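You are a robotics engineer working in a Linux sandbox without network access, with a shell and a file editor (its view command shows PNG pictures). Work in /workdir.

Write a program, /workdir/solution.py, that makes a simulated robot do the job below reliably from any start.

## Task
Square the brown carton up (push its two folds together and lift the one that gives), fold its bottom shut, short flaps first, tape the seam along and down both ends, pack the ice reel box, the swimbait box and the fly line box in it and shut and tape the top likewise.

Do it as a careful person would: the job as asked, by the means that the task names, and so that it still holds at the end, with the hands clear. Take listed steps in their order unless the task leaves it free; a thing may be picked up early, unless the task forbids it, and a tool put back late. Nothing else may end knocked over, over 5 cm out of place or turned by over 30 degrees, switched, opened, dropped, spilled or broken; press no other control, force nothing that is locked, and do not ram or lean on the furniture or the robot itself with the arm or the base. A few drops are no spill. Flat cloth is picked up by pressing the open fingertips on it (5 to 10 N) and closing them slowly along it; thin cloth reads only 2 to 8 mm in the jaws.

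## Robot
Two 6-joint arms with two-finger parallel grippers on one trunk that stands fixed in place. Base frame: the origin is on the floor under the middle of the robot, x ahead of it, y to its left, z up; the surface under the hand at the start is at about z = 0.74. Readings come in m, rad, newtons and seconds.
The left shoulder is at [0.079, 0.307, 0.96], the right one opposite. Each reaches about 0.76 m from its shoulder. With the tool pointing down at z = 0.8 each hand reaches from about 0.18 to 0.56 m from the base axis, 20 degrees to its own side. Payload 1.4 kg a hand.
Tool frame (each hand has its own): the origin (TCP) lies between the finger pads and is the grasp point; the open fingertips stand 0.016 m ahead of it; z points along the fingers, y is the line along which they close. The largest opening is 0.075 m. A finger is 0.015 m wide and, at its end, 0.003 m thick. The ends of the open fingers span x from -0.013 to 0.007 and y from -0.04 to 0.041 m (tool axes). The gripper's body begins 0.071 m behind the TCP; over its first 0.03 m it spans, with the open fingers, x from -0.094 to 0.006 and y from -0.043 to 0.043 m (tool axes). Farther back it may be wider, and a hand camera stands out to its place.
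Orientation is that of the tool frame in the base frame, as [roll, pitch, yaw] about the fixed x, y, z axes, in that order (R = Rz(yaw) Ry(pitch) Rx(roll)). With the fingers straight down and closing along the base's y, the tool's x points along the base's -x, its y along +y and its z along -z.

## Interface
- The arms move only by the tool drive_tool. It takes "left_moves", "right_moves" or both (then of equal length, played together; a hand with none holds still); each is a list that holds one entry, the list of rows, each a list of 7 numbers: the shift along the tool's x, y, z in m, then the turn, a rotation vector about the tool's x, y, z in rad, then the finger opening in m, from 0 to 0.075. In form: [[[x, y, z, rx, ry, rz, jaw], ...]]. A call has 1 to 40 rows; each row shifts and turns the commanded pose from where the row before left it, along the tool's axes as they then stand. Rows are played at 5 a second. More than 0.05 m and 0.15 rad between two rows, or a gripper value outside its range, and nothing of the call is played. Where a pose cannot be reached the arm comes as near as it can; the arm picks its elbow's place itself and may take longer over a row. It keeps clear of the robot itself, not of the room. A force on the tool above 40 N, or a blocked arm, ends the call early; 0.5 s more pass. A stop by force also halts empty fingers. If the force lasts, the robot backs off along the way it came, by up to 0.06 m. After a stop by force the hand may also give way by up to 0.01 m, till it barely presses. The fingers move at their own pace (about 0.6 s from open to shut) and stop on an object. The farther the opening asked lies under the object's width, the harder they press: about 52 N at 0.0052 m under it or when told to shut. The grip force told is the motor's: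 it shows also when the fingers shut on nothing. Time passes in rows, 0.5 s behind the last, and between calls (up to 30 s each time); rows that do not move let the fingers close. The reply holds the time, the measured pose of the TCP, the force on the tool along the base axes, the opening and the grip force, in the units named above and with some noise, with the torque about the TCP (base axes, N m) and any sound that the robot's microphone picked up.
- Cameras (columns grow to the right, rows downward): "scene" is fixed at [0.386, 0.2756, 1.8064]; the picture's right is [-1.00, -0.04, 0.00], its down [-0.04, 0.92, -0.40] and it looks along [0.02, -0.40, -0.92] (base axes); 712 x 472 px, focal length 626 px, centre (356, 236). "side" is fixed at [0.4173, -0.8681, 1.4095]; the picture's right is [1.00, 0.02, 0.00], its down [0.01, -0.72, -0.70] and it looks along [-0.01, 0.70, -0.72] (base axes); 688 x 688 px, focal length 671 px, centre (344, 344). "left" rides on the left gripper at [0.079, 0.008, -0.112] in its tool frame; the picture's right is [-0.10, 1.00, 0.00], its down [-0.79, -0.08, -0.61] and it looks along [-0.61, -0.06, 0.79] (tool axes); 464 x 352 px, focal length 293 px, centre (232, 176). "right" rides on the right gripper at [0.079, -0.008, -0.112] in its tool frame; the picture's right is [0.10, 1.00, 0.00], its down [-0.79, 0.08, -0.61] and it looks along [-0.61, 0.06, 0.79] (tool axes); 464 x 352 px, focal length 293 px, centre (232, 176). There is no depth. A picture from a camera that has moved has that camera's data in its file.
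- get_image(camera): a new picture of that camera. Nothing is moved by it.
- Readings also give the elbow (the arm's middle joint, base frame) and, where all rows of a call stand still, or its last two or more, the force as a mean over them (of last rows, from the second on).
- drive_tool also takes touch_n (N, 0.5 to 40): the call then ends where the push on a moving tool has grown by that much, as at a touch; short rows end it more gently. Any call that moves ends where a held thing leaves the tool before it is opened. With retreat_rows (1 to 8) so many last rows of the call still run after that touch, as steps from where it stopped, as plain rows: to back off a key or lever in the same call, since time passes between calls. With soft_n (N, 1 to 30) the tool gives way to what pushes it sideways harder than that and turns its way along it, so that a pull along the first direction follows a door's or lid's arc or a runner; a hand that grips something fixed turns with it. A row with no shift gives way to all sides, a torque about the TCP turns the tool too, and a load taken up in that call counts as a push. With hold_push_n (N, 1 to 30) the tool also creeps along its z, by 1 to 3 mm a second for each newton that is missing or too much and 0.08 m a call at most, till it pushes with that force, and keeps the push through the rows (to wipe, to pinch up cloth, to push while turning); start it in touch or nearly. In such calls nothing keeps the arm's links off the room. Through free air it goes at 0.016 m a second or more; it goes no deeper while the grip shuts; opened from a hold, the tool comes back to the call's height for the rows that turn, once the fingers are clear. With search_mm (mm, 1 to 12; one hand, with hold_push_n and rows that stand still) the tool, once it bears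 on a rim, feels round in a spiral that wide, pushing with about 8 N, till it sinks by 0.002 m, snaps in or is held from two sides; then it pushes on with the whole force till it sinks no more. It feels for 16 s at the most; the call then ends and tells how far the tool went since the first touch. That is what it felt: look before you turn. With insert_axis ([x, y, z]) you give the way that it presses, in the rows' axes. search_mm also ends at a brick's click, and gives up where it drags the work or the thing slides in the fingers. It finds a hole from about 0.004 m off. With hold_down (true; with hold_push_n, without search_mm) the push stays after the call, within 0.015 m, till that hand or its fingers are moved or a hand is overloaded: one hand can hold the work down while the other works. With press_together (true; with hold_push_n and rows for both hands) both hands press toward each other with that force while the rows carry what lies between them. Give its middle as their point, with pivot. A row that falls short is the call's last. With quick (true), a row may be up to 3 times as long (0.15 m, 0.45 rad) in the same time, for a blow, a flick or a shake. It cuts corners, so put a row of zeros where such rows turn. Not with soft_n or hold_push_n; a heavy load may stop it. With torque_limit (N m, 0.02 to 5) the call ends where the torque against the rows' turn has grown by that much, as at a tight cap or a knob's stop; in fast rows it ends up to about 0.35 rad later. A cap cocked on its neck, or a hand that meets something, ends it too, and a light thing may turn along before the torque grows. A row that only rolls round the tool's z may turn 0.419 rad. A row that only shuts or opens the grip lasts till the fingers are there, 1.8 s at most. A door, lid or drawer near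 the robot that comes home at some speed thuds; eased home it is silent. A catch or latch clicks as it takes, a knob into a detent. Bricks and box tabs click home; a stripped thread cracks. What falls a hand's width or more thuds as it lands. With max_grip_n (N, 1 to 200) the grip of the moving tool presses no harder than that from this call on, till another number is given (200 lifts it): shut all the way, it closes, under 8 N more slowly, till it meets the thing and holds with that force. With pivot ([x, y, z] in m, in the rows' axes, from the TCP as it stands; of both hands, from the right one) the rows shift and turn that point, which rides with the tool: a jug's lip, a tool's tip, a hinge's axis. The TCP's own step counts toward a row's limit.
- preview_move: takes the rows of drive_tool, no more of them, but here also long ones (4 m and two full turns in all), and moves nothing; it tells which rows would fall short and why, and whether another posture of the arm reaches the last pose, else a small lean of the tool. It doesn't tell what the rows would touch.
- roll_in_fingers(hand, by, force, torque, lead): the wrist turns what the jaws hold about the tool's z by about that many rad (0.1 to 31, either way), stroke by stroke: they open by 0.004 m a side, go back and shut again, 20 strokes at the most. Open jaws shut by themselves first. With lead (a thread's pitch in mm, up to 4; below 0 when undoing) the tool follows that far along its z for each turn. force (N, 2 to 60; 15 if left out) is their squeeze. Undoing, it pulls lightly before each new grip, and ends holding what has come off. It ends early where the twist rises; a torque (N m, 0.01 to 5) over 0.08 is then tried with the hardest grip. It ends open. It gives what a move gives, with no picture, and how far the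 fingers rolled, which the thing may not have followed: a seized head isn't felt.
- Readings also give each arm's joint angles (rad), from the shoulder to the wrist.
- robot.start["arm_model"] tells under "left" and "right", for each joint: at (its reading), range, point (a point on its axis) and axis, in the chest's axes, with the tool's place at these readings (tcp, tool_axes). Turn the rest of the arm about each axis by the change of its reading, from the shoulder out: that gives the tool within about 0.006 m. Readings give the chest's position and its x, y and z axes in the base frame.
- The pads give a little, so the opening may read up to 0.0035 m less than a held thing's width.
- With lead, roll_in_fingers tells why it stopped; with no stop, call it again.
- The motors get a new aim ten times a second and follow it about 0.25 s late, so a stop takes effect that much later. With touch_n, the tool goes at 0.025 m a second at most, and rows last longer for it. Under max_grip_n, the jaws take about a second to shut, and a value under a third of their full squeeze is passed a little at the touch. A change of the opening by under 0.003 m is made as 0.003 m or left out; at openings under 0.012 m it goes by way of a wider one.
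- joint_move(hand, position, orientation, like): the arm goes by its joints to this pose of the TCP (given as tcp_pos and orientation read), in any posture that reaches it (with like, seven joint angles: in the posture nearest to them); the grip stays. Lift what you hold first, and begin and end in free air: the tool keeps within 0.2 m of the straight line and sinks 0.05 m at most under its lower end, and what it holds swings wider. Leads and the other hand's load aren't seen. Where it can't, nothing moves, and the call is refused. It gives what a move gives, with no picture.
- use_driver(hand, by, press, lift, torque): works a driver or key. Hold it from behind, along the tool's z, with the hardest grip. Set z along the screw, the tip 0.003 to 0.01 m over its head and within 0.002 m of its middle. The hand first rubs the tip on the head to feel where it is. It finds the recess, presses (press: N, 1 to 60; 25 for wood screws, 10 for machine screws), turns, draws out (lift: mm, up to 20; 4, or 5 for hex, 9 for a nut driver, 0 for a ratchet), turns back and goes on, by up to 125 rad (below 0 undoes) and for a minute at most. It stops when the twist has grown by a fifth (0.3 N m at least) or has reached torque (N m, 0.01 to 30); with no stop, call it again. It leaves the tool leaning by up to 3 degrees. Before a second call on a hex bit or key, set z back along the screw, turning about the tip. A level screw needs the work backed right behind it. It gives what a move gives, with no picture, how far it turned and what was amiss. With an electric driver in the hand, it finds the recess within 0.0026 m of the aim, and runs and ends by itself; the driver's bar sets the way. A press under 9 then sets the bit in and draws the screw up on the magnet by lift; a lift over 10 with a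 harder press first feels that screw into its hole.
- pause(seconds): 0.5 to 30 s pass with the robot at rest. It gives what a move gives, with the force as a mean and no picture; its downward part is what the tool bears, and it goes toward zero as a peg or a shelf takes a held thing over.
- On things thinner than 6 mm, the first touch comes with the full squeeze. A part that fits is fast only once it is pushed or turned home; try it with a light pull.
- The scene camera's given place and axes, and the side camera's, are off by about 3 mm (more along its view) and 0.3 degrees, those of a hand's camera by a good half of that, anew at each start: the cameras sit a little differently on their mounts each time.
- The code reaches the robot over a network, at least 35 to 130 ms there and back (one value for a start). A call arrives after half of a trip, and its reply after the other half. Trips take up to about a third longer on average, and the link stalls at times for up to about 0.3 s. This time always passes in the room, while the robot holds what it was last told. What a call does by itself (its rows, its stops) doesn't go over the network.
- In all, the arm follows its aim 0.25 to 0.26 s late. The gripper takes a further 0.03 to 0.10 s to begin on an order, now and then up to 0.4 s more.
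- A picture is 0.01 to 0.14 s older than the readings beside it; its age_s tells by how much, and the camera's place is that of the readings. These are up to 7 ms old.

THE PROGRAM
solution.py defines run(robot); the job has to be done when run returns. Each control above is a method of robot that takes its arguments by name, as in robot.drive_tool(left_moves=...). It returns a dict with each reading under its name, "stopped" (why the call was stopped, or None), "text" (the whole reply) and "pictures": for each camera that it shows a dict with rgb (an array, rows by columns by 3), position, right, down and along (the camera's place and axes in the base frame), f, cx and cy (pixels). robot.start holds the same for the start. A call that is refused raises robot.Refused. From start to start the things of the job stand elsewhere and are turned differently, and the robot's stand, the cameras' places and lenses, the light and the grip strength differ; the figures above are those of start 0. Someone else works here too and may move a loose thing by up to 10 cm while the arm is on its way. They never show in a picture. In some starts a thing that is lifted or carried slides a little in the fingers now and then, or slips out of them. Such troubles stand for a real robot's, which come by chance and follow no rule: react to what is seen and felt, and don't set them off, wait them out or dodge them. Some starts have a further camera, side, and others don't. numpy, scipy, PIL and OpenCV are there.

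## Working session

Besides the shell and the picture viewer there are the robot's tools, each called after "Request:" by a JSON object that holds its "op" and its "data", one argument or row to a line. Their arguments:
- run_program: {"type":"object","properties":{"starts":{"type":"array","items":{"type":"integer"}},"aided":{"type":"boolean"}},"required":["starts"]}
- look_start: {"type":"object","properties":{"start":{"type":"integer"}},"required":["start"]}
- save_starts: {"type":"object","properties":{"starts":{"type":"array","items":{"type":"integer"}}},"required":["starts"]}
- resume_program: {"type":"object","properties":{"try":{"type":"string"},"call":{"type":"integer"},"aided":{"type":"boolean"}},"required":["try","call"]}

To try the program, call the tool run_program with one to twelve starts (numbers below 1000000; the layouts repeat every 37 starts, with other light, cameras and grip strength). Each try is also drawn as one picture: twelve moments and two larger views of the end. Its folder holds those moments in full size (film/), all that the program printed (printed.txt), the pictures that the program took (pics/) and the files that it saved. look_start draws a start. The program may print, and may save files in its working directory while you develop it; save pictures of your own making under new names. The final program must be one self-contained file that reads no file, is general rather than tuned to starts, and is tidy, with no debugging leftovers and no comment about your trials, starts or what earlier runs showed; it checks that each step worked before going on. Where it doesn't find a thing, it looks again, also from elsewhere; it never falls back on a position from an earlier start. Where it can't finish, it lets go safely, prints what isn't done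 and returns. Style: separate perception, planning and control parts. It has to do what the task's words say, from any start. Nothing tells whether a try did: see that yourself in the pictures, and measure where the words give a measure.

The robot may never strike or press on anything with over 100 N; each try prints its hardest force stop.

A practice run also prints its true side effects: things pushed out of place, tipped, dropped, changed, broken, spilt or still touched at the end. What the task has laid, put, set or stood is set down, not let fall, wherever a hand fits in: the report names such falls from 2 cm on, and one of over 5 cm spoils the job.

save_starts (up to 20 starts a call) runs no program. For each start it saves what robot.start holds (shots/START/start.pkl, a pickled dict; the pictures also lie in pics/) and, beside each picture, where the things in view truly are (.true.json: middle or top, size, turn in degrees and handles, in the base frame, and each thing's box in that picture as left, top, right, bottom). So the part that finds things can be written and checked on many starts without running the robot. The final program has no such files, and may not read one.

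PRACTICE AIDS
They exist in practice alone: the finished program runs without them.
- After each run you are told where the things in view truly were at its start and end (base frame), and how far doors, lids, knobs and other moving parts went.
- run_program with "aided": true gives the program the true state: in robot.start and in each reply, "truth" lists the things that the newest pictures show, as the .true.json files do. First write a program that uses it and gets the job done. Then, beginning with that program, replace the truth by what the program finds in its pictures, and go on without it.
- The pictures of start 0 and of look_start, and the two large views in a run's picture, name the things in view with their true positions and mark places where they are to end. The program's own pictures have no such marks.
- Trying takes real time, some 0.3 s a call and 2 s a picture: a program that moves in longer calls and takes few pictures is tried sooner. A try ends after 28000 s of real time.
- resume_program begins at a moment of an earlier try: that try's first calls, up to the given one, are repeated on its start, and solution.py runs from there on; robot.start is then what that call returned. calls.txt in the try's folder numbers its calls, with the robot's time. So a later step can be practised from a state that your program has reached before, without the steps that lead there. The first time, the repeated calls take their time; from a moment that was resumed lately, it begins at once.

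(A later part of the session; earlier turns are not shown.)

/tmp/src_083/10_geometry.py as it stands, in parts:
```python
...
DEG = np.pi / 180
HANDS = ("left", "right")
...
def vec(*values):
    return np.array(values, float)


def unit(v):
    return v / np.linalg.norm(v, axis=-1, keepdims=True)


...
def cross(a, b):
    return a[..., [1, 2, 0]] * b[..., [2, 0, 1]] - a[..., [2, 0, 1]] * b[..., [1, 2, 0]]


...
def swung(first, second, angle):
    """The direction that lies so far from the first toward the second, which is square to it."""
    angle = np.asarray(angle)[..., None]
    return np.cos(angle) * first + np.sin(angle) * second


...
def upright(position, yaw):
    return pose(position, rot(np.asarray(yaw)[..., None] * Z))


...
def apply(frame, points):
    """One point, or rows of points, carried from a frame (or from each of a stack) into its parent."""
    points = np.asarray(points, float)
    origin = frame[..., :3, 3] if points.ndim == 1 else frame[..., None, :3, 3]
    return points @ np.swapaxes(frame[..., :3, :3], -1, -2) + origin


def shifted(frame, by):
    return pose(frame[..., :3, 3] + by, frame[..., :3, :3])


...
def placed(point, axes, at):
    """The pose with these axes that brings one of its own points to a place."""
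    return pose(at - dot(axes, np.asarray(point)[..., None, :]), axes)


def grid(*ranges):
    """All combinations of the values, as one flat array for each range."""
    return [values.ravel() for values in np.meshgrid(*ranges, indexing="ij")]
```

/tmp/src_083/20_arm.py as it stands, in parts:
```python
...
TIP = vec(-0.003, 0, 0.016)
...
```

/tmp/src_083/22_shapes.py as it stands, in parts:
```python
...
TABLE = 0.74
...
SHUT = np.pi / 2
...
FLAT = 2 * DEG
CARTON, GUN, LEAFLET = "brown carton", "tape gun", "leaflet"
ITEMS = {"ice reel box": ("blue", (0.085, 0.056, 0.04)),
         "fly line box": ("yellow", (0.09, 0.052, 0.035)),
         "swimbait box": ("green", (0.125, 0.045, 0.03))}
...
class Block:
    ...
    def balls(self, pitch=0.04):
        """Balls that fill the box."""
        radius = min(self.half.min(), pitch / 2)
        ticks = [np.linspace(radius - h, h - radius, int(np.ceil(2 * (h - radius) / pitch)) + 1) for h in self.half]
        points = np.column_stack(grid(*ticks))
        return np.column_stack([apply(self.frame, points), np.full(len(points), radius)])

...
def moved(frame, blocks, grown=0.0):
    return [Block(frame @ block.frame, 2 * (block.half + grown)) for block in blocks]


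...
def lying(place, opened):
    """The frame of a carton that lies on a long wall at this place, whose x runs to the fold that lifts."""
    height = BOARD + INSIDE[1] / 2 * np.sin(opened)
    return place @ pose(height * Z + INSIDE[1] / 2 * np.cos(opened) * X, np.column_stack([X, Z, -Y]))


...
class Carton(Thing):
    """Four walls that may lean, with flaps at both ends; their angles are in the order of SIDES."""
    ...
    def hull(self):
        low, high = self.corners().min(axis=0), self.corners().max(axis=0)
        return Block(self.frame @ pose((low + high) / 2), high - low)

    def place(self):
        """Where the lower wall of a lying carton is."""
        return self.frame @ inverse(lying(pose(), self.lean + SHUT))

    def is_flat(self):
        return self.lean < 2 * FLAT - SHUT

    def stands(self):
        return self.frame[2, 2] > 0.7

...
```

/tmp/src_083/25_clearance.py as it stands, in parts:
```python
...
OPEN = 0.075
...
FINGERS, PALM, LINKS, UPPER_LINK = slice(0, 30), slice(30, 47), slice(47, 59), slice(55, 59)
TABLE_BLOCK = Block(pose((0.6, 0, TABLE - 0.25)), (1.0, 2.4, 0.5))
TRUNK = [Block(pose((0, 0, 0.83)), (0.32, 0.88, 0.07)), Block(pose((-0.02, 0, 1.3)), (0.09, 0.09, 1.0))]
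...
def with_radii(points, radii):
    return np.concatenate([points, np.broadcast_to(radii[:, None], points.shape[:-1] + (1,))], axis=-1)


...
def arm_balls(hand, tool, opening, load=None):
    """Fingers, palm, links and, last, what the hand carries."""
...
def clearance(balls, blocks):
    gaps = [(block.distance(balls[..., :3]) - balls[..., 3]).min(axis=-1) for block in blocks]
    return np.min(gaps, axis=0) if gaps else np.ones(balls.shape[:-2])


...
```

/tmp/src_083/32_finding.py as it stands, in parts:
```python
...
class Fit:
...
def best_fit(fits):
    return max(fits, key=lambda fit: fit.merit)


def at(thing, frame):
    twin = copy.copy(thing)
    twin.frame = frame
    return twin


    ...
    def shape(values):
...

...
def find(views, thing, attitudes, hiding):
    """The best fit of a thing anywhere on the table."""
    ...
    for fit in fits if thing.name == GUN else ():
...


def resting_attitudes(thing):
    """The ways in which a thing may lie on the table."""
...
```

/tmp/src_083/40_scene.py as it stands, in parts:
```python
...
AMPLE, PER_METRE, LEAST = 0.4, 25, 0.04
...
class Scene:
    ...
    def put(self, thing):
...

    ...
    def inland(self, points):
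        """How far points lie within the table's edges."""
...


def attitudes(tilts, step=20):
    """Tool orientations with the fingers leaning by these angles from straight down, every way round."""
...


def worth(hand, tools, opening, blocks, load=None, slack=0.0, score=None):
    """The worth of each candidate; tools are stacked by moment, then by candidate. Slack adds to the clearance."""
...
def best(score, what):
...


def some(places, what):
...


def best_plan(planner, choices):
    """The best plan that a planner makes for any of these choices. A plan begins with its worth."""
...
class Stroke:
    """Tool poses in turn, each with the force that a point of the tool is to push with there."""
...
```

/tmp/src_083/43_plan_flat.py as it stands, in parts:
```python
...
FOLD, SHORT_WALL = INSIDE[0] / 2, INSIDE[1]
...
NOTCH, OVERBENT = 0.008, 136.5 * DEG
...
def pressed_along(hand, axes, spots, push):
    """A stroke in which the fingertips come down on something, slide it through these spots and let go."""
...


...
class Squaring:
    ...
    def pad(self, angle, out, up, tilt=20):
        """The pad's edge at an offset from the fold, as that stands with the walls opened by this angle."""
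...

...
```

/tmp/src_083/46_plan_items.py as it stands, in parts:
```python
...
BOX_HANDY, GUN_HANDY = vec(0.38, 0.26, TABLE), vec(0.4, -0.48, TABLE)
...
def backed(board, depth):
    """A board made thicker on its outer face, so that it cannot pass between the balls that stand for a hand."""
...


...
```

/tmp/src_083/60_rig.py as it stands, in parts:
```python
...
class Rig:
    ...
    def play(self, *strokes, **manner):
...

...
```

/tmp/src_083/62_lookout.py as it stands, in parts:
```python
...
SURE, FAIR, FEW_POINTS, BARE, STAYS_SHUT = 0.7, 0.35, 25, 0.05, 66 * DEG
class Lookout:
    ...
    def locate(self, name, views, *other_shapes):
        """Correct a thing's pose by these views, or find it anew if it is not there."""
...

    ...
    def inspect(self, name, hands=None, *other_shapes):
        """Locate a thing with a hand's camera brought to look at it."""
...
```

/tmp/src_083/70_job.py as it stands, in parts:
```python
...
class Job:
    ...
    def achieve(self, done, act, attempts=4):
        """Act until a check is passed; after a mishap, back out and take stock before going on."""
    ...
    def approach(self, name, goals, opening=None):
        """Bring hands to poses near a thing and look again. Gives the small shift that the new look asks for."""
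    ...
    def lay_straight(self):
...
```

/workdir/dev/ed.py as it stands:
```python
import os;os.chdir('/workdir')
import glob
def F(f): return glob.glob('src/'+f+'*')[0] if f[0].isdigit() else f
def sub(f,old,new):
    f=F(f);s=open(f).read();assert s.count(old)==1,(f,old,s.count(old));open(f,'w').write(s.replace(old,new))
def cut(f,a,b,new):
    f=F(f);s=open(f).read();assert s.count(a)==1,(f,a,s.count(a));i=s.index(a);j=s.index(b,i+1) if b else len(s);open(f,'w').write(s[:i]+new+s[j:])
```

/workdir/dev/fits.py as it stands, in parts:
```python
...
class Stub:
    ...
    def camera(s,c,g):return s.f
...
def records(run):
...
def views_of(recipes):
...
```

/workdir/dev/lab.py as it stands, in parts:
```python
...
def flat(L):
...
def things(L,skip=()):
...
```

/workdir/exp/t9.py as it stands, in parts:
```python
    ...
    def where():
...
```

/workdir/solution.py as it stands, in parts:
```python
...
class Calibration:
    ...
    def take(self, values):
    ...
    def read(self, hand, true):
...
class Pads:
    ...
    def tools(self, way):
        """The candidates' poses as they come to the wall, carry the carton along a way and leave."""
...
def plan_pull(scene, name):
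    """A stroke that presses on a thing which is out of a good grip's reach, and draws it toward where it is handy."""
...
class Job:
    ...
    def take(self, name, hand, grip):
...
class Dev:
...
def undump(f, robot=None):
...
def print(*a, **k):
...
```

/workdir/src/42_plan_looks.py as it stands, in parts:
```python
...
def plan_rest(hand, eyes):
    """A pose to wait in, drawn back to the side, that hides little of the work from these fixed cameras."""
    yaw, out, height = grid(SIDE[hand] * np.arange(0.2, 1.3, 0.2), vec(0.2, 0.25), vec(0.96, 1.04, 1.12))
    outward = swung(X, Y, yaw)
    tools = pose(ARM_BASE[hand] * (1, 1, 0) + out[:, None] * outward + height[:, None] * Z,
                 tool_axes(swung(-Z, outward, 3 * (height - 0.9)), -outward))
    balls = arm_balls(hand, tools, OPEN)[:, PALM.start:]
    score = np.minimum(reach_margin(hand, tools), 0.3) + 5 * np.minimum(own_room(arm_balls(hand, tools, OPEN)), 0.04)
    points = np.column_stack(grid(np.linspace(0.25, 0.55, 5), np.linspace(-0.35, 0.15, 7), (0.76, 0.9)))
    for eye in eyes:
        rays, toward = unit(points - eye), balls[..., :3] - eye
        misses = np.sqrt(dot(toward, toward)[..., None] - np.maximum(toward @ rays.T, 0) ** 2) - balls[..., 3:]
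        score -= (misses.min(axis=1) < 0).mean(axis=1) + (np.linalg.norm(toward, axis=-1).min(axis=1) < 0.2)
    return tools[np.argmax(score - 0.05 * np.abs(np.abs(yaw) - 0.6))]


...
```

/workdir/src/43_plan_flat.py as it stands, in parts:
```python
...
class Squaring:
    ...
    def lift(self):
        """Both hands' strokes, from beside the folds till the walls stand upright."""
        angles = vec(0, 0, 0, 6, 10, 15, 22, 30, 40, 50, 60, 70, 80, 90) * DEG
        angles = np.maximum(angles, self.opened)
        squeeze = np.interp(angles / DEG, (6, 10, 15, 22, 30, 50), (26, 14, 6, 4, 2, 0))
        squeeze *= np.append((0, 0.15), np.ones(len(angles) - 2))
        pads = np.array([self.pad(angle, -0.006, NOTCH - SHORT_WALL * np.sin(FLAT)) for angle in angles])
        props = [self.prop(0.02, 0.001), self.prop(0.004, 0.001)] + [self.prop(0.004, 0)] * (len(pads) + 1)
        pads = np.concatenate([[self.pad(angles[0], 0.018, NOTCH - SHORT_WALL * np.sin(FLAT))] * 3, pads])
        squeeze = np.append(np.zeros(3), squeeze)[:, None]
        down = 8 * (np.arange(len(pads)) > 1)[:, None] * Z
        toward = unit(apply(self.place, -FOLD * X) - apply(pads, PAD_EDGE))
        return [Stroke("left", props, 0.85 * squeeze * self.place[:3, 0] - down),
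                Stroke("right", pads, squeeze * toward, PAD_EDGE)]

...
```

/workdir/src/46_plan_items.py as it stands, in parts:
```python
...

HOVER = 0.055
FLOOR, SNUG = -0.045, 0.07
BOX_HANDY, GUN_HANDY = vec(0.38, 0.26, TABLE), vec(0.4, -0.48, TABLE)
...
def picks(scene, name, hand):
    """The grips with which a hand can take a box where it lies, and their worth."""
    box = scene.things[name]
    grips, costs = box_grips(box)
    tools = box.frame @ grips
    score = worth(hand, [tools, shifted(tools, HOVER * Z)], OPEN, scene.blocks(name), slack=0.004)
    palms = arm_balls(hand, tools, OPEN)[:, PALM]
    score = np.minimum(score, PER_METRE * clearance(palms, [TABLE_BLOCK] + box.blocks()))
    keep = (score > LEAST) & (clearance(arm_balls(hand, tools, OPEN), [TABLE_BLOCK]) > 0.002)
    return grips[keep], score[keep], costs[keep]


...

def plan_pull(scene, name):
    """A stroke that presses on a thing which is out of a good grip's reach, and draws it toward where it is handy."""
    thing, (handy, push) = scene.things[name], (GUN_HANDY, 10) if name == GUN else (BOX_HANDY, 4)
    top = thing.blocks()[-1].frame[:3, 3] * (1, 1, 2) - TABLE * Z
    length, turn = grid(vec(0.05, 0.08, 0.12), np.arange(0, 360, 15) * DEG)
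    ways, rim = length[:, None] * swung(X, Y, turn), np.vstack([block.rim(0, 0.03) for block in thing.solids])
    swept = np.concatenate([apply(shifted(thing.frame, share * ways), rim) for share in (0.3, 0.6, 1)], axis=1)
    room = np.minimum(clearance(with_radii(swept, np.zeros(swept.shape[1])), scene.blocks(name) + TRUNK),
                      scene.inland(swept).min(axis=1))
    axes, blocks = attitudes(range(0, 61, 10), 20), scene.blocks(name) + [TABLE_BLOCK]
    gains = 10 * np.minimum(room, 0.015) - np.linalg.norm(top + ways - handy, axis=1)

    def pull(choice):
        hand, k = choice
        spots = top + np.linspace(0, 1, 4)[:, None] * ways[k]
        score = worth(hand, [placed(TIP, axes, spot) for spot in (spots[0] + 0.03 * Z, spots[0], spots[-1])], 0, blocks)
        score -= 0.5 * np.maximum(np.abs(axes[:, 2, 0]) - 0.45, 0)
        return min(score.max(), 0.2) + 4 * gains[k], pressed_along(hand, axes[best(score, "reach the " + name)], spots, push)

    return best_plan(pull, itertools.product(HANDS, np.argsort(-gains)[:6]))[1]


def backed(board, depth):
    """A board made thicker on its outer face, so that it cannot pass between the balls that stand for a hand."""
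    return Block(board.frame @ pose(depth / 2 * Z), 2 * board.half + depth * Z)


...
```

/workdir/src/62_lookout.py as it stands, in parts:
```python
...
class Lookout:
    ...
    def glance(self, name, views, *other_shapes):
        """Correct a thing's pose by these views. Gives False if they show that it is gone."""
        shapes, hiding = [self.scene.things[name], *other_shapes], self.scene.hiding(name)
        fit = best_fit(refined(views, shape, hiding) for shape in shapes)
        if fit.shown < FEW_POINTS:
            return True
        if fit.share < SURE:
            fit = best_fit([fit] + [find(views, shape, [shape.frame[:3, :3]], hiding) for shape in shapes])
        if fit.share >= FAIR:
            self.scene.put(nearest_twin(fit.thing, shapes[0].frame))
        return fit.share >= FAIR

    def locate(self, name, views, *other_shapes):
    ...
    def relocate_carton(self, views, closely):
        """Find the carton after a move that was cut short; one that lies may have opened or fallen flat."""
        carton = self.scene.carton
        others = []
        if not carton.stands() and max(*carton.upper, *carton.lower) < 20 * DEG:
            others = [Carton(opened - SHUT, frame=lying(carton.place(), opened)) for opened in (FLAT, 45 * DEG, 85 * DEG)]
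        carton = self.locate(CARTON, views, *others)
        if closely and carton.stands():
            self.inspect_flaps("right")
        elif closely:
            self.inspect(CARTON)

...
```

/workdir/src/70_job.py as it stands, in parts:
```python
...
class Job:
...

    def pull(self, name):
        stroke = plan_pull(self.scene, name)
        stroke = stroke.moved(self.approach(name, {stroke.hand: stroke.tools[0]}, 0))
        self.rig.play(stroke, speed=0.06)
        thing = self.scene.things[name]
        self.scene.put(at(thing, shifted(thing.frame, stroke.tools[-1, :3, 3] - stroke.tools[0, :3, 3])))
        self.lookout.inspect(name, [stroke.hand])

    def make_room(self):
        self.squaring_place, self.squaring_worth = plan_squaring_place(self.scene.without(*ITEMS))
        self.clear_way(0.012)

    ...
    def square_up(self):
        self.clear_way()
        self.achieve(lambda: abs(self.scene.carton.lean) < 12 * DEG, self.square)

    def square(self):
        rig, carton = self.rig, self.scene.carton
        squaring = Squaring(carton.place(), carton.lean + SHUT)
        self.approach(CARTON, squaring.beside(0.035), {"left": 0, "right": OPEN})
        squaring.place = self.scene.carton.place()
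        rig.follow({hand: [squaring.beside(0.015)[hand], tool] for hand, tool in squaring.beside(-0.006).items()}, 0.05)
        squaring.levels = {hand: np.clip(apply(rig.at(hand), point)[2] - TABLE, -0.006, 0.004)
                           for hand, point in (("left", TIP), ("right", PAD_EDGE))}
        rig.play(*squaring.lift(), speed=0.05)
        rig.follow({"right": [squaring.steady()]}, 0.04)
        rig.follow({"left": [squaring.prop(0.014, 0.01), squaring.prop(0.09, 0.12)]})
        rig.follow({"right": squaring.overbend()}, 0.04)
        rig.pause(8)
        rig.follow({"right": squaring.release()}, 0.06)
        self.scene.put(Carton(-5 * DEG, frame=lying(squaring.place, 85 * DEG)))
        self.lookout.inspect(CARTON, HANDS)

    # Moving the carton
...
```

```bash
cd /workdir; cat > /tmp/a.py <<'E'
exec(open('solution.py').read()); Dev.log=open('/dev/null','w')
job=undump('runs/083_start34/state_8.pkl')[0]; job.rig.calibration.take(job.rig.calibration.values)
sc=job.scene;np.set_printoptions(precision=3,suppress=True)
name='fly line box'
s=plan_pull(sc,name);print(s.hand,s.tools[1],s.tools[-2],s.forces)
print(np.degrees(np.arccos(-s.tools[0][2,2])))
E
python3 /tmp/a.py; grep -l "pull:" runs/*/log.txt | while read f; do echo $f; grep -B1 -A0 "pull:" $f | cut -c1-140; done; cat dev/scenes.py
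```

```text
left [[ 0.     0.643  0.766  0.684]
 [ 1.    -0.     0.     0.14 ]
 [ 0.     0.766 -0.643  0.787]
 [ 0.     0.     0.     1.   ]] [[ 0.     0.643  0.766  0.568]
 [ 1.    -0.     0.     0.171]
 [ 0.     0.766 -0.643  0.787]
 [ 0.     0.     0.     1.   ]] [[ 0.     0.     0.   ]
 [ 0.     0.     0.   ]
 [-0.    -0.    -4.   ]
 [-1.468  0.393 -4.   ]
 [-1.468  0.393 -4.   ]
 [-1.468  0.393 -4.   ]
 [-1.468  0.393 -4.   ]
 [-0.    -0.    -4.   ]
 [ 0.     0.     0.   ]
 [ 0.     0.     0.   ]]
50.0
runs/077_start1/log.txt
[604 1432s]    MOVED fly line box [0.444, 0.34, 0.766] -169.0 -> [0.336, 0.326, 0.766] -168.0 90
[604 1432s] pull:2493 | l[0.319 0.329 0.837] e[-2. -1. -1.] 0.4d F[-0.  0. -1.] g0 w87 b 90 90 90 90 t 1 -4 0 -1 @0.509,0.104,0.903 y167 t16
runs/082_start7/log.txt
[274 499s]    MOVED tape gun [0.57, -0.578, 0.769] 80.0 -> [0.468, -0.574, 0.769] 86.0 0
[274 499s] pull:2650 | r[ 0.44  -0.537  0.841] e[-1. -0. -2.] 0.4d F[ 1. -0. -1.] g0 w87 b 89 89 52 44 t 1 -0 2 0? @0.488,-0.135,0.866 y139 
runs/083_start12/log.txt
[356 628s]    MOVED fly line box [0.664, -0.047, 0.757] 0.0 -> [0.642, -0.025, 0.757] 1.0 0
[356 628s] pull:2650 | l[0.568 0.042 0.813] e[ 2.  1. -3.] 0.4d F[ 1. -1. -1.] g0 w88 b 90 90 90 90 t 0 -0 2 0 @0.474,-0.130,0.866 y149 t90
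runs/083_start28/log.txt
[534 969s]    MOVED swimbait box [0.582, 0.224, 0.755] -98.0 -> [0.544, 0.246, 0.755] -98.0 0
[534 969s] pull:2650 | l[0.533 0.248 0.814] e[ 0.  0. -2.] 0.6d F[ 1. -1. -1.] g0 w87 b 90 90 90 90 t 0 -0? 1? 0 @0.478,-0.139,0.866 y142 t9
runs/083_start34/log.txt
[364 659s] LOC fly line box (0.692,0.135,0.757,85) ['sc', 'si', 'le'] err[-2.9  2.4  0.5] +0.6d tilt0 
[365 665s] pull:2650 | l[0.567 0.17  0.815] e[ 1. -0. -2.] 0.3d F[-0. -0. -1.] g0 w87? b 90 90 90 90 t -0 -0? 2 -0 @0.466,-0.135,0.866 y143 
--
[377 677s]    MOVED fly line box [0.695, 0.134, 0.757] 83.0 -> [0.648, 0.141, 0.766] 82.0 90
[377 677s] pull:2650 | l[0.565 0.166 0.814] e[ 1. -3. -3.] 0.5d F[-0. -0. -1.] g0 w87? b 90 90 90 90 t -0 -0? 2 -0 @0.466,-0.135,0.866 y143 
--
[390 691s]    MOVED fly line box [0.648, 0.141, 0.766] 82.0 -> [0.546, 0.201, 0.766] 82.0 90
[390 691s] pull:2650 | l[0.54  0.207 0.814] e[-2.  1. -4.] 0.4d F[ 0.  0. -2.] g0 w87? b 90 90 90 90 t -0 -0? 2 -0 @0.466,-0.135,0.866 y143 
"""library: scene_of(K) = the true scene of a layout, with the program's source loaded"""
import sys;_a=sys.argv;sys.argv=['x']
_s=open('/workdir/dev/dryrun.py').read();exec(_s[:_s.index("exec(open('/workdir/dev/dry_extra")]);sys.argv=_a
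def scene_of(k):
    global K;K=k;job=Job(Fake(k));job.rig.rest=lambda *a:None;survey(job.lookout);return job.scene
```

```bash
cd /workdir; cat > /tmp/e.py <<'E'
exec(open('dev/ed.py').read())
cut('46','def plan_pull(','def backed(','''def slide_gains(scene, name, ways):
    """How much it helps to slide a thing by each of these shifts, in view of what it would run into."""
    thing = scene.things[name]
    rim = np.vstack([block.rim(0, 0.03) for block in thing.solids])
    swept = np.concatenate([apply(shifted(thing.frame, share * ways), rim) for share in (0.3, 0.6, 1)], axis=1)
    room = np.minimum(clearance(with_radii(swept, np.zeros(swept.shape[1])), scene.blocks(name) + TRUNK),
                      scene.inland(swept).min(axis=1))
    middles = thing.frame[:2, 3] + ways[:, :2]
    return 10 * np.minimum(room, 0.015) - np.linalg.norm(middles - (GUN_HANDY if name == GUN else BOX_HANDY)[:2], axis=1)


def plan_hook(scene, name):
    """A stroke in which slanting fingers reach over the far edge of a box and draw it nearer; and the box's shift."""
    box, blocks, leanings = scene.things[name], scene.blocks(name) + [TABLE_BLOCK], attitudes(range(20, 61, 10), 20)
    faces = np.vstack([np.eye(3), -np.eye(3)])
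    face, length = grid(np.flatnonzero(np.abs(faces @ box.frame[2, :3]) < 0.5), vec(0.04, 0.07, 0.11))
    normals = faces[face] @ box.frame[:3, :3].T
    gains = slide_gains(scene, name, -(length[:, None] + 0.01) * normals)

    def hook(choice):
        hand, k = choice
        edge = apply(box.frame, (faces[face[k]] + np.rint(box.frame[2, :3])) * box.solids[0].half) - HOOK_DEPTH * Z
        pick, behind = grid(np.flatnonzero((leanings[:, :, 2] @ normals[k] > 0.2) & (leanings[:, 2, 0] < 0.25)),
                            vec(0.02, 0.03, 0.04))
        first = placed(TIP, leanings[pick], edge + behind[:, None] * normals[k])
        last = placed(TIP, leanings[pick], edge - (length[k] - 0.015) * normals[k])
        tools = np.array([shifted(first, 0.04 * Z), first, last, shifted(last, 0.01 * normals[k] + 0.04 * Z)])
        score = worth(hand, tools, 0, blocks, score=PER_METRE * clearance(arm_balls(hand, first, 0), box.blocks()))
        rating = np.minimum(score, 0.2) - 0.1 * np.abs(leanings[pick, :, 2] @ cross(Z, normals[k])) - behind
        chosen = best(np.where(score > LEAST, 1 + rating, 0), "reach behind the " + name)
        return rating[chosen] + 4 * gains[k], Stroke(hand, tools[:, chosen]), -length[k] * normals[k]

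    staying = slide_gains(scene, name, np.zeros((1, 3)))[0]
    return best_plan(hook, itertools.product(HANDS, some(np.flatnonzero(gains > staying + 0.01), f"to draw the {name} to")))[1:]


def plan_pull(scene, name):
    """A stroke that draws a thing from beyond a good grip's reach toward where it is handy; and the thing's shift.

    Where the fingers cannot get behind the thing, they press on its top.
    """
    if name in ITEMS:
        with contextlib.suppress(NoWay):
            return plan_hook(scene, name)
    top = scene.things[name].blocks()[-1].frame[:3, 3] * (1, 1, 2) - TABLE * Z
    length, turn = grid(vec(0.05, 0.08, 0.12), np.arange(0, 360, 15) * DEG)
    ways, axes = length[:, None] * swung(X, Y, turn), attitudes(range(0, 61, 10), 20)
    gains, blocks = slide_gains(scene, name, ways), scene.blocks(name) + [TABLE_BLOCK]

    def pull(choice):
        hand, k = choice
        spots = top - (0.012 * unit(ways[k]) if name in ITEMS else 0) + np.linspace(0, 1, 4)[:, None] * ways[k]
        score = worth(hand, [placed(TIP, axes, spot) for spot in (spots[0] + 0.03 * Z, spots[0], spots[-1])], 0, blocks)
        score -= 0.5 * np.maximum(np.abs(axes[:, 2, 0]) - 0.45, 0)
        stroke = pressed_along(hand, axes[best(score, "reach the " + name)], spots, 10 if name == GUN else 4)
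        return min(score.max(), 0.2) + 4 * gains[k], stroke, ways[k]

    return best_plan(pull, itertools.product(HANDS, np.argsort(-gains)[:6]))[1:]


''')
sub('46','HOVER = 0.055\n','HOVER, HOOK_DEPTH = 0.055, 0.013\n')
sub('46','''    score = np.minimum(score, PER_METRE * clearance(palms, [TABLE_BLOCK] + box.blocks()))
    keep = (score > LEAST) & (clearance(arm_balls(hand, tools, OPEN), [TABLE_BLOCK]) > 0.002)
''','''    room = np.minimum(clearance(balls[:, PALM], [TABLE_BLOCK] + box.blocks()), clearance(balls, [scene.carton.hull()]) - 0.005)
    score = np.minimum(score, PER_METRE * room)
    keep = (score > LEAST) & (clearance(balls, [TABLE_BLOCK]) > 0.002)
''')
sub('46','    palms = arm_balls(hand, tools, OPEN)[:, PALM]\n','    balls = arm_balls(hand, tools, OPEN)\n')
cut('70','    def pull(self, name):','    def make_room','''    def pull(self, name):
        stroke, way = plan_pull(self.scene, name)
        self.rig.play(stroke.moved(self.approach(name, {stroke.hand: stroke.tools[0]}, 0)), speed=0.05)
        thing = self.scene.things[name]
        self.scene.put(at(thing, shifted(thing.frame, way)))
        self.lookout.inspect(name, [stroke.hand])

''')
sub('70','''        self.achieve(lambda: abs(self.scene.carton.lean) < 12 * DEG, self.square)

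    def square(self):
        rig, carton = self.rig, self.scene.carton
''','''        self.achieve(lambda: abs(self.scene.carton.lean) < 20 * DEG, self.square, attempts=5)

    def square(self):
        if self.scene.carton.is_flat():
            self.lay_straight()
        rig, carton = self.rig, self.scene.carton
''')
sub('70','''        self.scene.put(Carton(-5 * DEG, frame=lying(squaring.place, 85 * DEG)))
        self.lookout.inspect(CARTON, HANDS)
''','''        self.scene.put(Carton(-5 * DEG, frame=lying(squaring.place, 85 * DEG)))
        self.lookout.inspect(CARTON, HANDS, Carton(frame=lying(squaring.place, FLAT)))
''')
sub('43','''        pads = np.array([self.pad(angle, -0.006, NOTCH - SHORT_WALL * np.sin(FLAT)) for angle in angles])
''','''        depths = np.append((0.011, 0.009), np.full(len(angles) - 2, 0.006))
        pads = [self.pad(angle, -depth, NOTCH - SHORT_WALL * np.sin(FLAT)) for angle, depth in zip(angles, depths)]
''')
sub('43','''        """Both hands' strokes, from beside the folds till the walls stand upright."""
''','''        """Both hands' strokes, from beside the folds till the walls stand upright. All slack is taken up first."""
''')
sub('62','''        if fit.share < SURE:
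            fit = best_fit([fit] + [find(views, shape, [shape.frame[:3, :3]], hiding) for shape in shapes])
''','''        if fit.share < SURE:
            fit = best_fit([fit] + [find(views, shape, [shape.frame[:3, :3]], hiding) for shape in shapes])
        if fit.share < SURE and name in ITEMS:
            tipped = find(views, fit.thing, resting_attitudes(fit.thing), hiding)
            fit = tipped if tipped.share > max(SURE, fit.share + 0.15) and tipped.hits > fit.hits else fit
''')
E
python3 /tmp/e.py; grep -n "def is_flat" -A3 src/22_shapes.py; grep -n "class Carton" -A12 src/22_shapes.py; grep -n "def is_handy" -A10 src/49*; bash dev/mk.sh >/dev/null
cat > /tmp/b.py <<'E'
exec(open('/workdir/dev/fits.py').read().split("if __name__")[0])
import itertools
for run in sorted(glob.glob('runs/083_start*')+glob.glob('runs/081_start*')):
    try: R=records(run)
    except Exception as e: print(run,e);continue
    for r in R:
        if r[1]=='find' and r[4].name in ITEMS and len(r[5][0])==1 and r[0]>60:
            V=views_of(r[3]);hid=r[5][1]
            a=find(V,r[4],r[5][0],hid);b=find(V,r[4],resting_attitudes(r[4]),hid)
            print(run,r[0],r[4].name,[v.camera[:2] for v in V],a.hits,a.shown,round(a.share,2),'|',b.hits,b.shown,round(b.share,2),'z',round(a.thing.frame[2,3],3),round(b.thing.frame[2,3],3),'TIP' if a.share<SURE and b.share>max(SURE,a.share+.15) and b.hits>a.hits else '',flush=True)
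E
timeout 500 python3 /tmp/b.py 2>&1 | tail -50
```

```text
156:    def is_flat(self):
157-        return self.lean < 2 * FLAT - SHUT
158-
159-    def stands(self):
121:class Carton(Thing):
122-    """Four walls that may lean, with flaps at both ends; their angles are in the order of SIDES."""
123-
124-    def __init__(self, lean=FLAT - SHUT, upper=(0, 0, 0, 0), lower=(0, 0, 0, 0), frame=None):
125-        self.lean, self.upper, self.lower = lean, vec(*upper), vec(*lower)
126-        hinge = -INSIDE[1] / 2 * Y
127-        skew = INSIDE[1] * (swung(Y, -X, lean) - Y)
128-        self.seats = [shifted(turned(pose(), lean * Z, hinge + side * INSIDE[0] / 2), -skew / 2) if side[0]
129-                      else pose(skew * side[1] / 2) for side in SIDES]
130-        solids = [moved(seat, [wall(side), flap(side, high), flap(side, low, -1)])
131-                  for seat, side, high, low in zip(self.seats, SIDES, upper, lower)]
132-        super().__init__(CARTON, {"card": sum(solids, [])}, sum(solids, []))
133-        self.frame = frame
60:def is_handy(scene, name):
61-    """Whether the left hand can well take a box once the open carton stands at its packing place."""
62-    later = scene.having(Carton(0, lower=[SHUT] * 4, frame=packing_places(scene.without(*ITEMS))[0]))
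63-    return np.any(picks(later, name, "left")[1] > 3 * LEAST)
64-
65-
66-def best_place(scene, places, planner):
67-    """Of the carton's present pose and some places spread widely, the one that suits a piece of work best."""
68-    frames = [scene.carton.frame, *scene.carton.resting(places[::len(places) // 20 + 1])]
69-    worths = vec(*[planned_worth(planner, scene.having(at(scene.carton, frame))) for frame in frames])
70-    return frames[np.argmax(np.minimum(worths, 0.16) - 0.3 * gap(np.array(frames), frames[0])[0])]
Traceback (most recent call last):
  File "/tmp/b.py", line 10, in <module>
    print(run,r[0],r[4].name,[v.camera[:2] for v in V],a.hits,a.shown,round(a.share,2),'|',b.hits,b.shown,round(b.share,2),'z',round(a.thing.frame[2,3],3),round(b.thing.frame[2,3],3),'TIP' if a.share<SURE and b.share>max(SURE,a.share+.15) and b.hits>a.hits else '',flush=True)
                                                                                                                                                                                                        ^^^^
NameError: name 'SURE' is not defined
```

```bash
cd /workdir; cat > /tmp/e.py <<'E'
exec(open('dev/ed.py').read())
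sub('70','''        self.scene.put(Carton(-5 * DEG, frame=lying(squaring.place, 85 * DEG)))
        self.lookout.inspect(CARTON, HANDS, Carton(frame=lying(squaring.place, FLAT)))
''','''        squared, *others = opening_stages(squaring.place)
        self.scene.put(squared)
        self.lookout.inspect(CARTON, HANDS, *others)
''')
sub('62','''        others = []
        if not carton.stands() and max(*carton.upper, *carton.lower) < 20 * DEG:
            others = [Carton(opened - SHUT, frame=lying(carton.place(), opened)) for opened in (FLAT, 45 * DEG, 85 * DEG)]
        carton = self.locate(CARTON, views, *others)
''','''        unfolded = not carton.stands() and max(*carton.upper, *carton.lower) < 20 * DEG
        carton = self.locate(CARTON, views, *(opening_stages(carton.place()) if unfolded else ()))
''')
E
python3 /tmp/e.py; sed -n 100,200p src/22_shapes.py; head -20 dev/vis.py
```

```text
    screens = ()

    def __init__(self, name, parts, solids, screens=()):
        self.name, self.parts, self.solids, self.screens = name, parts, solids, screens
        self.frame = None

    def blocks(self, grown=0.0):
        return [] if self.frame is None else moved(self.frame, self.solids, grown)

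    def corners(self):
        return np.vstack([block.corners() for block in self.solids])

    def load(self, grip):
        """The thing as balls in the frame of the tool that holds it so."""
        return np.vstack([block.balls(0.03) for block in moved(inverse(grip), self.solids)])

    def resting(self, frames):
        """These poses, raised or lowered onto the table."""
        return shifted(frames, (TABLE - apply(frames, self.corners())[..., 2].min(axis=-1))[..., None] * Z)


class Carton(Thing):
    """Four walls that may lean, with flaps at both ends; their angles are in the order of SIDES."""

    def __init__(self, lean=FLAT - SHUT, upper=(0, 0, 0, 0), lower=(0, 0, 0, 0), frame=None):
        self.lean, self.upper, self.lower = lean, vec(*upper), vec(*lower)
        hinge = -INSIDE[1] / 2 * Y
        skew = INSIDE[1] * (swung(Y, -X, lean) - Y)
        self.seats = [shifted(turned(pose(), lean * Z, hinge + side * INSIDE[0] / 2), -skew / 2) if side[0]
                      else pose(skew * side[1] / 2) for side in SIDES]
        solids = [moved(seat, [wall(side), flap(side, high), flap(side, low, -1)])
                  for seat, side, high, low in zip(self.seats, SIDES, upper, lower)]
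        super().__init__(CARTON, {"card": sum(solids, [])}, sum(solids, []))
        self.frame = frame

    def changed(self, **changes):
        return Carton(**{"lean": self.lean, "upper": self.upper, "lower": self.lower, "frame": self.frame, **changes})

    def folded(self, flaps, angle):
        return self.changed(upper=np.where(np.isin(range(4), flaps), angle, self.upper))

    def seat(self, index):
        """The frame in which one wall and its flaps lie as they would in a square carton."""
        return self.frame @ self.seats[index]

    def without_flap(self, index):
        return [block for k, block in enumerate(self.blocks()) if k != 3 * index + 1]

    def hull(self):
        low, high = self.corners().min(axis=0), self.corners().max(axis=0)
        return Block(self.frame @ pose((low + high) / 2), high - low)

    def place(self):
        """Where the lower wall of a lying carton is."""
        return self.frame @ inverse(lying(pose(), self.lean + SHUT))

    def is_flat(self):
        return self.lean < 2 * FLAT - SHUT

    def stands(self):
        return self.frame[2, 2] > 0.7

    def half_turned(self):
        """The same carton, described with its x and y reversed."""
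        order = [1, 0, 3, 2]
        return Carton(self.lean, self.upper[order], self.lower[order], self.frame @ pose(axes=rot(np.pi * Z)))

    def rightward(self):
        """The same carton, described with its x toward the robot's right."""
        return self.half_turned() if self.frame[1, 0] > 0 else self

    def like(self, frame):
        """The same carton, described so that it rests as at this pose and is turned least from it."""
        return min(self, self.half_turned(), key=lambda twin: gap(twin.frame, frame)[1] - 4 * twin.frame[2, :3] @ frame[2, :3])

    def other_end(self):
        """The same carton, described with the other end as the one at work."""
        order = [0, 1, 3, 2]
        return Carton(-self.lean, self.lower[order], self.upper[order], self.frame @ pose(axes=rot(np.pi * X)))


def item(name):
    colour, size = ITEMS[name]
    return Thing(name, {colour: [Block(pose(), size)]}, [Block(pose(), size)])


def tape_gun():
    """Its x runs from the handle to the nose; it lies on its steel plate, with z up."""
    handle = Block(pose(HANDLE), (0.125, 0.022, 0.032))
    nose = Block(pose((0.1215, -0.035, 0)), (0.064, 0.055, 0.058))
    return Thing(GUN, {"red": [handle] + disc(ROLL + 0.0225 * Z, 0.0375, 0.003)},
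                 [handle, nose] + disc(ROLL, 0.054, 0.058, strips=3), disc(ROLL - 0.004 * Z, 0.052, 0.044, strips=3))


def leaflet():
    """A board that leans back from its lower edge, with a stand behind it."""
    up = swung(Z, X, 24 * DEG)
    board = Block(pose(0.1475 * up, np.column_stack([up, Y, cross(up, Y)])), (0.295, 0.42, 0.002))
    return Thing(LEAFLET, {"paper": [board]}, [board, Block(pose((0.145, 0, 0.1)), (0.11, 0.42, 0.2))])


import time,sys,json,glob,pickle,os;sys.path[:0]=['/workdir','/workdir/dev']
exec(''.join(open(f).read() for f in sorted(glob.glob('/workdir/src/[1-3]*.py'))))
np.set_printoptions(precision=3,suppress=True,linewidth=200)
from layouts import truth
def load(f):
    p=json.load(open(f[:-4]+'.json'));p['rgb']=cv2.imread(f)[...,::-1];return p
def draw(view,outlines=(),blocks=(),scale=1,mask=True):
    im=view.rgb[...,::-1].copy()
    if mask:im[view.free==0]*=.5
    im=cv2.resize(im.astype(np.uint8),None,fx=scale,fy=scale,interpolation=cv2.INTER_CUBIC);P=lambda p:tuple(int(v) for v in np.clip((p+.5)*scale*8-4,-1e5,1e5))
    for b in blocks:
        c=view.project(b.corners())
        for i,j in EDGES:cv2.line(im,P(c[i]),P(c[j]),(255,0,255),1,cv2.LINE_AA,3)
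    for o in outlines:
        for p,e,w in zip(o.pixels,o.edges,o.weights):
            cv2.circle(im,P(p),8,(255,0,255),-1,cv2.LINE_AA,3)
            if w>.1:cv2.circle(im,P(e),8,(0,255,0),-1,cv2.LINE_AA,3)
    return im
def sheet(ims,cols,w=None,out='/workdir/v/a.jpg'):
    w=w or ims[0].shape[1];ims=[cv2.resize(i,(w,int(i.shape[0]*w/i.shape[1])),interpolation=cv2.INTER_AREA) for i in ims];rows=[]
```

```bash
cd /workdir; grep -n "def lying" -B1 -A6 src/22_shapes.py; cat > /tmp/e.py <<'E'
exec(open('dev/ed.py').read())
sub('22','''def item(name):
''','''def opening_stages(place):
    """The carton lying at a place: squared up, half open and flat."""
    return [Carton(opened - SHUT, frame=lying(place, opened)) for opened in (85 * DEG, 45 * DEG, FLAT)]


def item(name):
''')
E
python3 /tmp/e.py; sed -i '1a SURE=.7' /tmp/b.py; timeout 550 python3 /tmp/b.py 2>&1 | tail -60
```

```text
90-
91:def lying(place, opened):
92-    """The frame of a carton that lies on a long wall at this place, whose x runs to the fold that lifts."""
93-    height = BOARD + INSIDE[1] / 2 * np.sin(opened)
94-    return place @ pose(height * Z + INSIDE[1] / 2 * np.cos(opened) * X, np.column_stack([X, Z, -Y]))
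95-
96-
97-class Thing:
runs/081_start10 92 swimbait box ['sc', 'si'] 15 30 0.5 | 17 27 0.63 z 0.755 0.762 
runs/081_start31 95 fly line box ['sc', 'si'] 61 74 0.82 | 61 74 0.82 z 0.758 0.758 
runs/081_start7 268 swimbait box ['sc', 'si'] 18 26 0.69 | 18 26 0.69 z 0.755 0.755 
runs/081_start7 282 swimbait box ['sc', 'si'] 18 26 0.69 | 18 26 0.69 z 0.755 0.755 
runs/081_start7 298 swimbait box ['sc', 'si'] 18 26 0.69 | 18 26 0.69 z 0.755 0.755 
runs/081_start7 314 swimbait box ['sc', 'si'] 18 26 0.69 | 18 26 0.69 z 0.755 0.755 
runs/081_start7 329 swimbait box ['sc', 'si'] 17 26 0.65 | 17 26 0.65 z 0.755 0.755 
runs/081_start7 344 swimbait box ['sc', 'si'] 18 26 0.69 | 18 26 0.69 z 0.755 0.755 
runs/081_start7 358 swimbait box ['sc', 'si'] 18 26 0.69 | 17 26 0.65 z 0.755 0.755 
runs/081_start7 373 swimbait box ['sc', 'si'] 18 26 0.69 | 18 26 0.69 z 0.755 0.755 
runs/081_start9 553 fly line box ['sc', 'si', 'le'] 65 98 0.66 | 65 98 0.66 z 0.758 0.758 
runs/083_start11 455 fly line box ['sc', 'si', 'le'] 89 137 0.65 | 89 137 0.65 z 0.758 0.758 
runs/083_start12 362 fly line box ['le', 'sc', 'si'] 20 28 0.71 | 20 28 0.71 z 0.758 0.758 
runs/083_start14 83 ice reel box ['sc', 'si'] 18 38 0.47 | 18 38 0.47 z 0.76 0.76 
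runs/083_start14 83 fly line box ['sc', 'si'] 18 26 0.69 | 18 26 0.69 z 0.758 0.758 
runs/083_start14 108 ice reel box ['sc', 'si'] 29 46 0.63 | 29 46 0.63 z 0.76 0.76 
runs/083_start14 108 swimbait box ['sc', 'si'] 17 27 0.63 | 14 21 0.67 z 0.755 0.762 
runs/083_start14 389 ice reel box ['sc', 'si', 'le'] 47 90 0.52 | 39 82 0.48 z 0.76 0.782 
runs/083_start15 64 ice reel box ['sc', 'si'] 33 49 0.67 | 36 49 0.73 z 0.76 0.76 
runs/083_start15 89 ice reel box ['sc', 'si'] 5 31 0.16 | 6 35 0.17 z 0.76 0.782 
runs/083_start28 75 ice reel box ['sc', 'si'] 25 42 0.6 | 25 42 0.6 z 0.76 0.76 
runs/083_start34 82 fly line box ['sc', 'si'] 19 33 0.58 | 18 33 0.55 z 0.758 0.758 
runs/083_start34 371 fly line box ['le', 'sc', 'si'] 19 31 0.61 | 18 31 0.58 z 0.758 0.758 
runs/083_start34 384 fly line box ['le', 'sc', 'si'] 21 35 0.6 | 23 39 0.59 z 0.758 0.766 
runs/083_start34 389 fly line box ['sc', 'si', 'le'] 51 86 0.59 | 72 77 0.94 z 0.758 0.766 TIP
runs/083_start34 397 fly line box ['le', 'sc', 'si'] 26 58 0.45 | 31 62 0.5 z 0.758 0.766 
runs/083_start34 496 fly line box ['sc', 'si', 'le'] 34 70 0.49 | 68 73 0.93 z 0.758 0.766 TIP
runs/083_start34 517 fly line box ['sc', 'si', 'le'] 33 86 0.38 | 71 85 0.84 z 0.758 0.766 TIP
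runs/083_start34 539 fly line box ['sc', 'si', 'le'] 36 86 0.42 | 61 81 0.75 z 0.758 0.766 TIP
runs/083_start34 557 fly line box ['sc', 'si', 'le'] 35 86 0.41 | 72 77 0.94 z 0.758 0.766 TIP
runs/083_start34 575 fly line box ['sc', 'si', 'le'] 38 89 0.43 | 70 84 0.83 z 0.758 0.766 TIP
runs/083_start34 594 fly line box ['sc', 'si', 'le'] 35 86 0.41 | 73 79 0.92 z 0.758 0.766 TIP
```

```bash
cd /workdir; awk '/===== 7/,/===== 8/' runs/083_start28/log.txt | grep "LOAD\|TAPE\|PRINT\|roll_on\|end_strip:[0-9]* |\|heard" | cut -c1-250 | head -70
```

```text
[265 488s] LOAD tape gun [-0.045 -0.017 -0.011] [ 0.329  0.    -0.944] err[ 1.5 -1.8  5.8] handle[ 3.9 -1.   5. ] 
[278 507s]    ! ['heard: rip, rip']
[278 507s] roll_on:2911 | r[ 0.549 -0.249  1.093] e[ 25. -21.  -1.] 12.4d F[ 2. -3. -5.] g22 H18:lw-11 H18:lbf-7 H14:fbf-6 H15:bbf+1 held[-4. -7.  3.] roller[115.  -4.  38.] true[125.   3.  40.] w87 b 90 90 90 90 t 0? -0 2 1 @0.481,-0.113,0.868 y143 
[282 517s]    ! ['heard: rip, rip, rip']
[282 517s] roll_on:2911 | r[ 0.463 -0.184  1.115] e[12.  0. 21.] 7.8d F[ 2. -1.  7.] g22 H18:lbf-1 H18:fbf-5 H19:bbf-5 held[-7. -5.  5.] roller[38. -1. 58.] true[45.  7. 64.] w87 b 90 90 90 90 t 0? -0 2 0 @0.482,-0.113,0.866 y143 t90
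[289 534s]    ! ['heard: rip, rip, rip, rip']
[290 537s] roll_on:2911 | r[0.221 0.001 1.041] e[ -4.   1. -10.] 2.1d F[-0.  0. -2.] g22 held[-6. -1.  9.] roller[-142.   -0.   38.] true[-141.    9.   42.] w87 b 90 90 90 90 t 0? -0 2 0 @0.482,-0.113,0.866 y143 t90
[296 545s] end_strip:2941 | l[ 0.508 -0.158  0.916] e[ 25. -29.  53.] 14.2d F[-2.  1. 14.] g30 f4:lbf-4 f4:fbf-6 w87 b 90 90 90 90 t 0 -0? 2 0 @0.482,-0.113,0.866 y143 t90
[297 549s]    ! ['heard: rip']
[297 549s] roll_on:2911 | r[ 0.234 -0.017  1.002] e[-9. 12. -9.] 6.9d F[-4.  1. -5.] g22 H21:rw-16 H16:rbf-2 held[-10.  -0.   8.] | l[ 0.5   -0.158  0.915] e[ 29. -31.  56.] 16.7d F[-1. -0. 17.] g30 f4:lbf-5 f4:fbf-5 roller[-117.  -12.    4.] true[-1
[298 555s]    ! ['heard: snap']
[298 555s] end_strip:2943 | r[ 0.258 -0.029  1.062] e[ -6.  -2. -15.] 3.2d F[ 0. -1. -5.] g22 held[-5.  1.  8.] | l[ 0.506 -0.158  0.917] e[ 22. -28.  53.] 14.6d F[-1. -0. 15.] g30 f1:lbf-4 f4:fbf-7 roller[-164.    1.   17.] true[-165.    9.   18.] w
[299 557s] end_strip:2944 | l[ 0.509 -0.161  0.967] e[ 1. -3.  0.] 1.1d F[ 2. -1. -0.] g30 w87 b 90 90 90 90 t 0 -0? 2 0 @0.478,-0.121,0.866 y148 t90
[317 590s] TAPE [0.71 0.73 0.71 0.76 0.69 0.74 0.74 0.77 0.75 0.73 0.15 0.12 0.11 0.73 0.18 0.02]
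PRINT trying again: the tape gun has shifted in the fingers
[384 689s] TAPE [0.72 0.73 0.73 0.72 0.75 0.71 0.73 0.73 0.76 0.77 0.18 0.17 0.16 0.7  0.25 0.02]
[399 717s] LOAD tape gun [-0.049 -0.017 -0.009] [ 0.168  0.    -0.986] err[ 2.2 -1.7  5.6] handle[ 4.7 -1.2  5.2] 
[412 735s]    ! ['heard: rip, rip']
[412 735s] roll_on:2911 | r[ 0.553 -0.269  1.093] e[ 26. -21.  -3.] 11.2d F[ 5. -4. -5.] g22 H18:lw-10 H18:lbf-6 H14:fbf-6 H15:bbf+0 held[-3. -7.  2.] roller[116.  -4.  35.] true[126.   1.  36.] w87 b 90 90 90 90 t 0? -0 0 1 @0.482,-0.129,0.867 y143 
[416 743s]    ! ['heard: rip, rip, rip']
[416 743s] roll_on:2911 | r[ 0.464 -0.204  1.118] e[11. -4. 19.] 6.7d F[ 2. -1.  7.] g22 H18:lbf-1 H18:fbf-5 H19:bbf-5 held[-6. -6.  5.] roller[38. -4. 58.] true[47.  5. 64.] w87 b 90 90 90 90 t 0? -0 1 0 @0.483,-0.128,0.866 y143 t90
[422 759s]    ! ['heard: rip, rip, rip, rip']
[423 763s] roll_on:2911 | r[ 0.213 -0.009  1.031] e[  2.   0. -11.] 2.1d F[ 1. -0. -3.] g22 held[-6. -1.  9.] roller[-137.    2.   37.] true[-138.   12.   42.] w87 b 90 90 90 90 t 0? -0 1 0 @0.483,-0.128,0.866 y143 t90
[428 771s] end_strip:2941 | l[ 0.511 -0.169  0.916] e[ 27. -27.  54.] 14.8d F[-0.  0. 14.] g30 f4:lbf-3 f4:fbf-6 w87 b 90 90 90 90 t 0 -0? 1 0 @0.483,-0.128,0.866 y143 t90
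[429 774s]    ! ['heard: rip']
[429 774s] roll_on:2911 | r[ 0.225 -0.026  0.992] e[-5. 10. -8.] 6.1d F[-2.  3. -3.] g22 H20:rw-17 H21:rbf+0 held[-7. -0.  8.] | l[ 0.504 -0.171  0.915] e[ 32. -31.  58.] 16.9d F[-1.  0. 16.] g30 f4:lbf-5 f4:fbf-5 roller[-116.  -11.    3.] true[-119.
[430 781s]    ! ['heard: snap']
[430 781s] end_strip:2943 | r[ 0.259 -0.047  1.067] e[ -0.  -2. -17.] 3.6d F[-0. -1. -4.] g22 held[-3.  1.  8.] | l[ 0.508 -0.17   0.916] e[ 24. -28.  54.] 15.2d F[-1.  0. 15.] g30 f4:lbf-4 f4:fbf-6 roller[-158.    2.   19.] true[-158.    9.   20.] w
[431 783s] end_strip:2944 | l[ 0.512 -0.173  0.966] e[ 3. -1. -1.] 0.7d F[-1.  1. -0.] g30 w87 b 90 90 90 90 t 0 -0? 2 0 @0.478,-0.137,0.866 y149 t90
[450 817s] TAPE [0.73 0.73 0.73 0.75 0.69 0.74 0.77 0.75 0.73 0.74 0.1  0.1  0.1  0.74 0.17 0.01]
[474 857s] LOAD tape gun [-0.046 -0.017 -0.009] [ 0.336 -0.    -0.942] err[ 2.2 -2.1  6.8] handle[ 4.8 -1.   7.2] 
[487 876s]    ! ['heard: rip, rip']
[487 876s] roll_on:2911 | r[ 0.539 -0.276  1.093] e[ 23. -22.  -1.] 12.7d F[ 3. -3. -4.] g22 H18:lw-10 H18:lbf-7 H14:fbf-6 H15:bbf+1 held[-5. -7.  4.] roller[114.  -4.  38.] true[124.   4.  40.] w87 b 90 90 90 90 t 0? -0 2 -0 @0.480,-0.134,0.867 y140
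[491 886s]    ! ['heard: rip, rip, rip']
[491 886s] roll_on:2911 | r[ 0.455 -0.206  1.116] e[11.  0. 21.] 6.9d F[ 1. -2.  6.] g22 H18:lbf-0 H18:fbf-4 H19:bbf-4 held[-6. -5.  6.] roller[33. -3. 59.] true[39.  7. 63.] w87 b 90 90 90 90 t 0? -0 2 -0 @0.481,-0.135,0.866 y140 t90
[497 903s]    ! ['heard: rip, rip, rip, rip']
[498 905s] roll_on:2911 | r[ 0.229 -0.019  1.055] e[-7. -0. -8.] 2.7d F[-0. -1. -3.] g22 held[-7. -0. 10.] roller[-144.   -3.   40.] true[-144.    9.   43.] w87 b 90 90 90 90 t 0? -0 1 -0 @0.481,-0.135,0.866 y140 t90
[503 913s] end_strip:2941 | l[ 0.504 -0.179  0.915] e[ 23. -26.  52.] 14.3d F[-1.  1. 15.] g30 f4:lbf-5 f4:fbf-5 w87 b 90 90 90 90 t 0 -0? 1 -0 @0.481,-0.135,0.866 y140 t90
[504 916s]    ! ['heard: rip, rip']
[504 916s] roll_on:2911 | r[ 0.241 -0.037  1.016] e[-13.  13.  -6.] 8.1d F[-4.  4. -2.] g22 H17:bbf-1 H20:rw-11 H17:rbf-6 held[-9.  0.  9.] | l[ 0.498 -0.178  0.914] e[ 28. -29.  55.] 16.7d F[ 0. -0. 17.] g30 f4:lbf-7 f0:fbf-5 roller[-119.  -16.    6
[505 922s]    ! ['heard: snap']
[505 922s] end_strip:2943 | r[ 0.255 -0.044  1.066] e[ -9.  -4. -12.] 3.2d F[-1. -1. -5.] g22 held[-6.  1.  9.] | l[ 0.501 -0.18   0.915] e[ 20. -28.  52.] 14.9d F[ 0.  0. 15.] g30 f4:lbf-5 f4:fbf-5 roller[-165.   -3.   19.] true[-165.    6.   21.] w
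[506 924s] end_strip:2944 | l[ 0.505 -0.182  0.963] e[ 1. -1. -3.] 0.4d F[-2.  1. -2.] g30 w87 b 90 90 90 90 t 0 -0? 1 0 @0.478,-0.139,0.866 y142 t90
[525 958s] TAPE [0.71 0.72 0.72 0.71 0.73 0.72 0.72 0.71 0.72 0.72 0.17 0.18 0.17 0.71 0.73 0.74]
```

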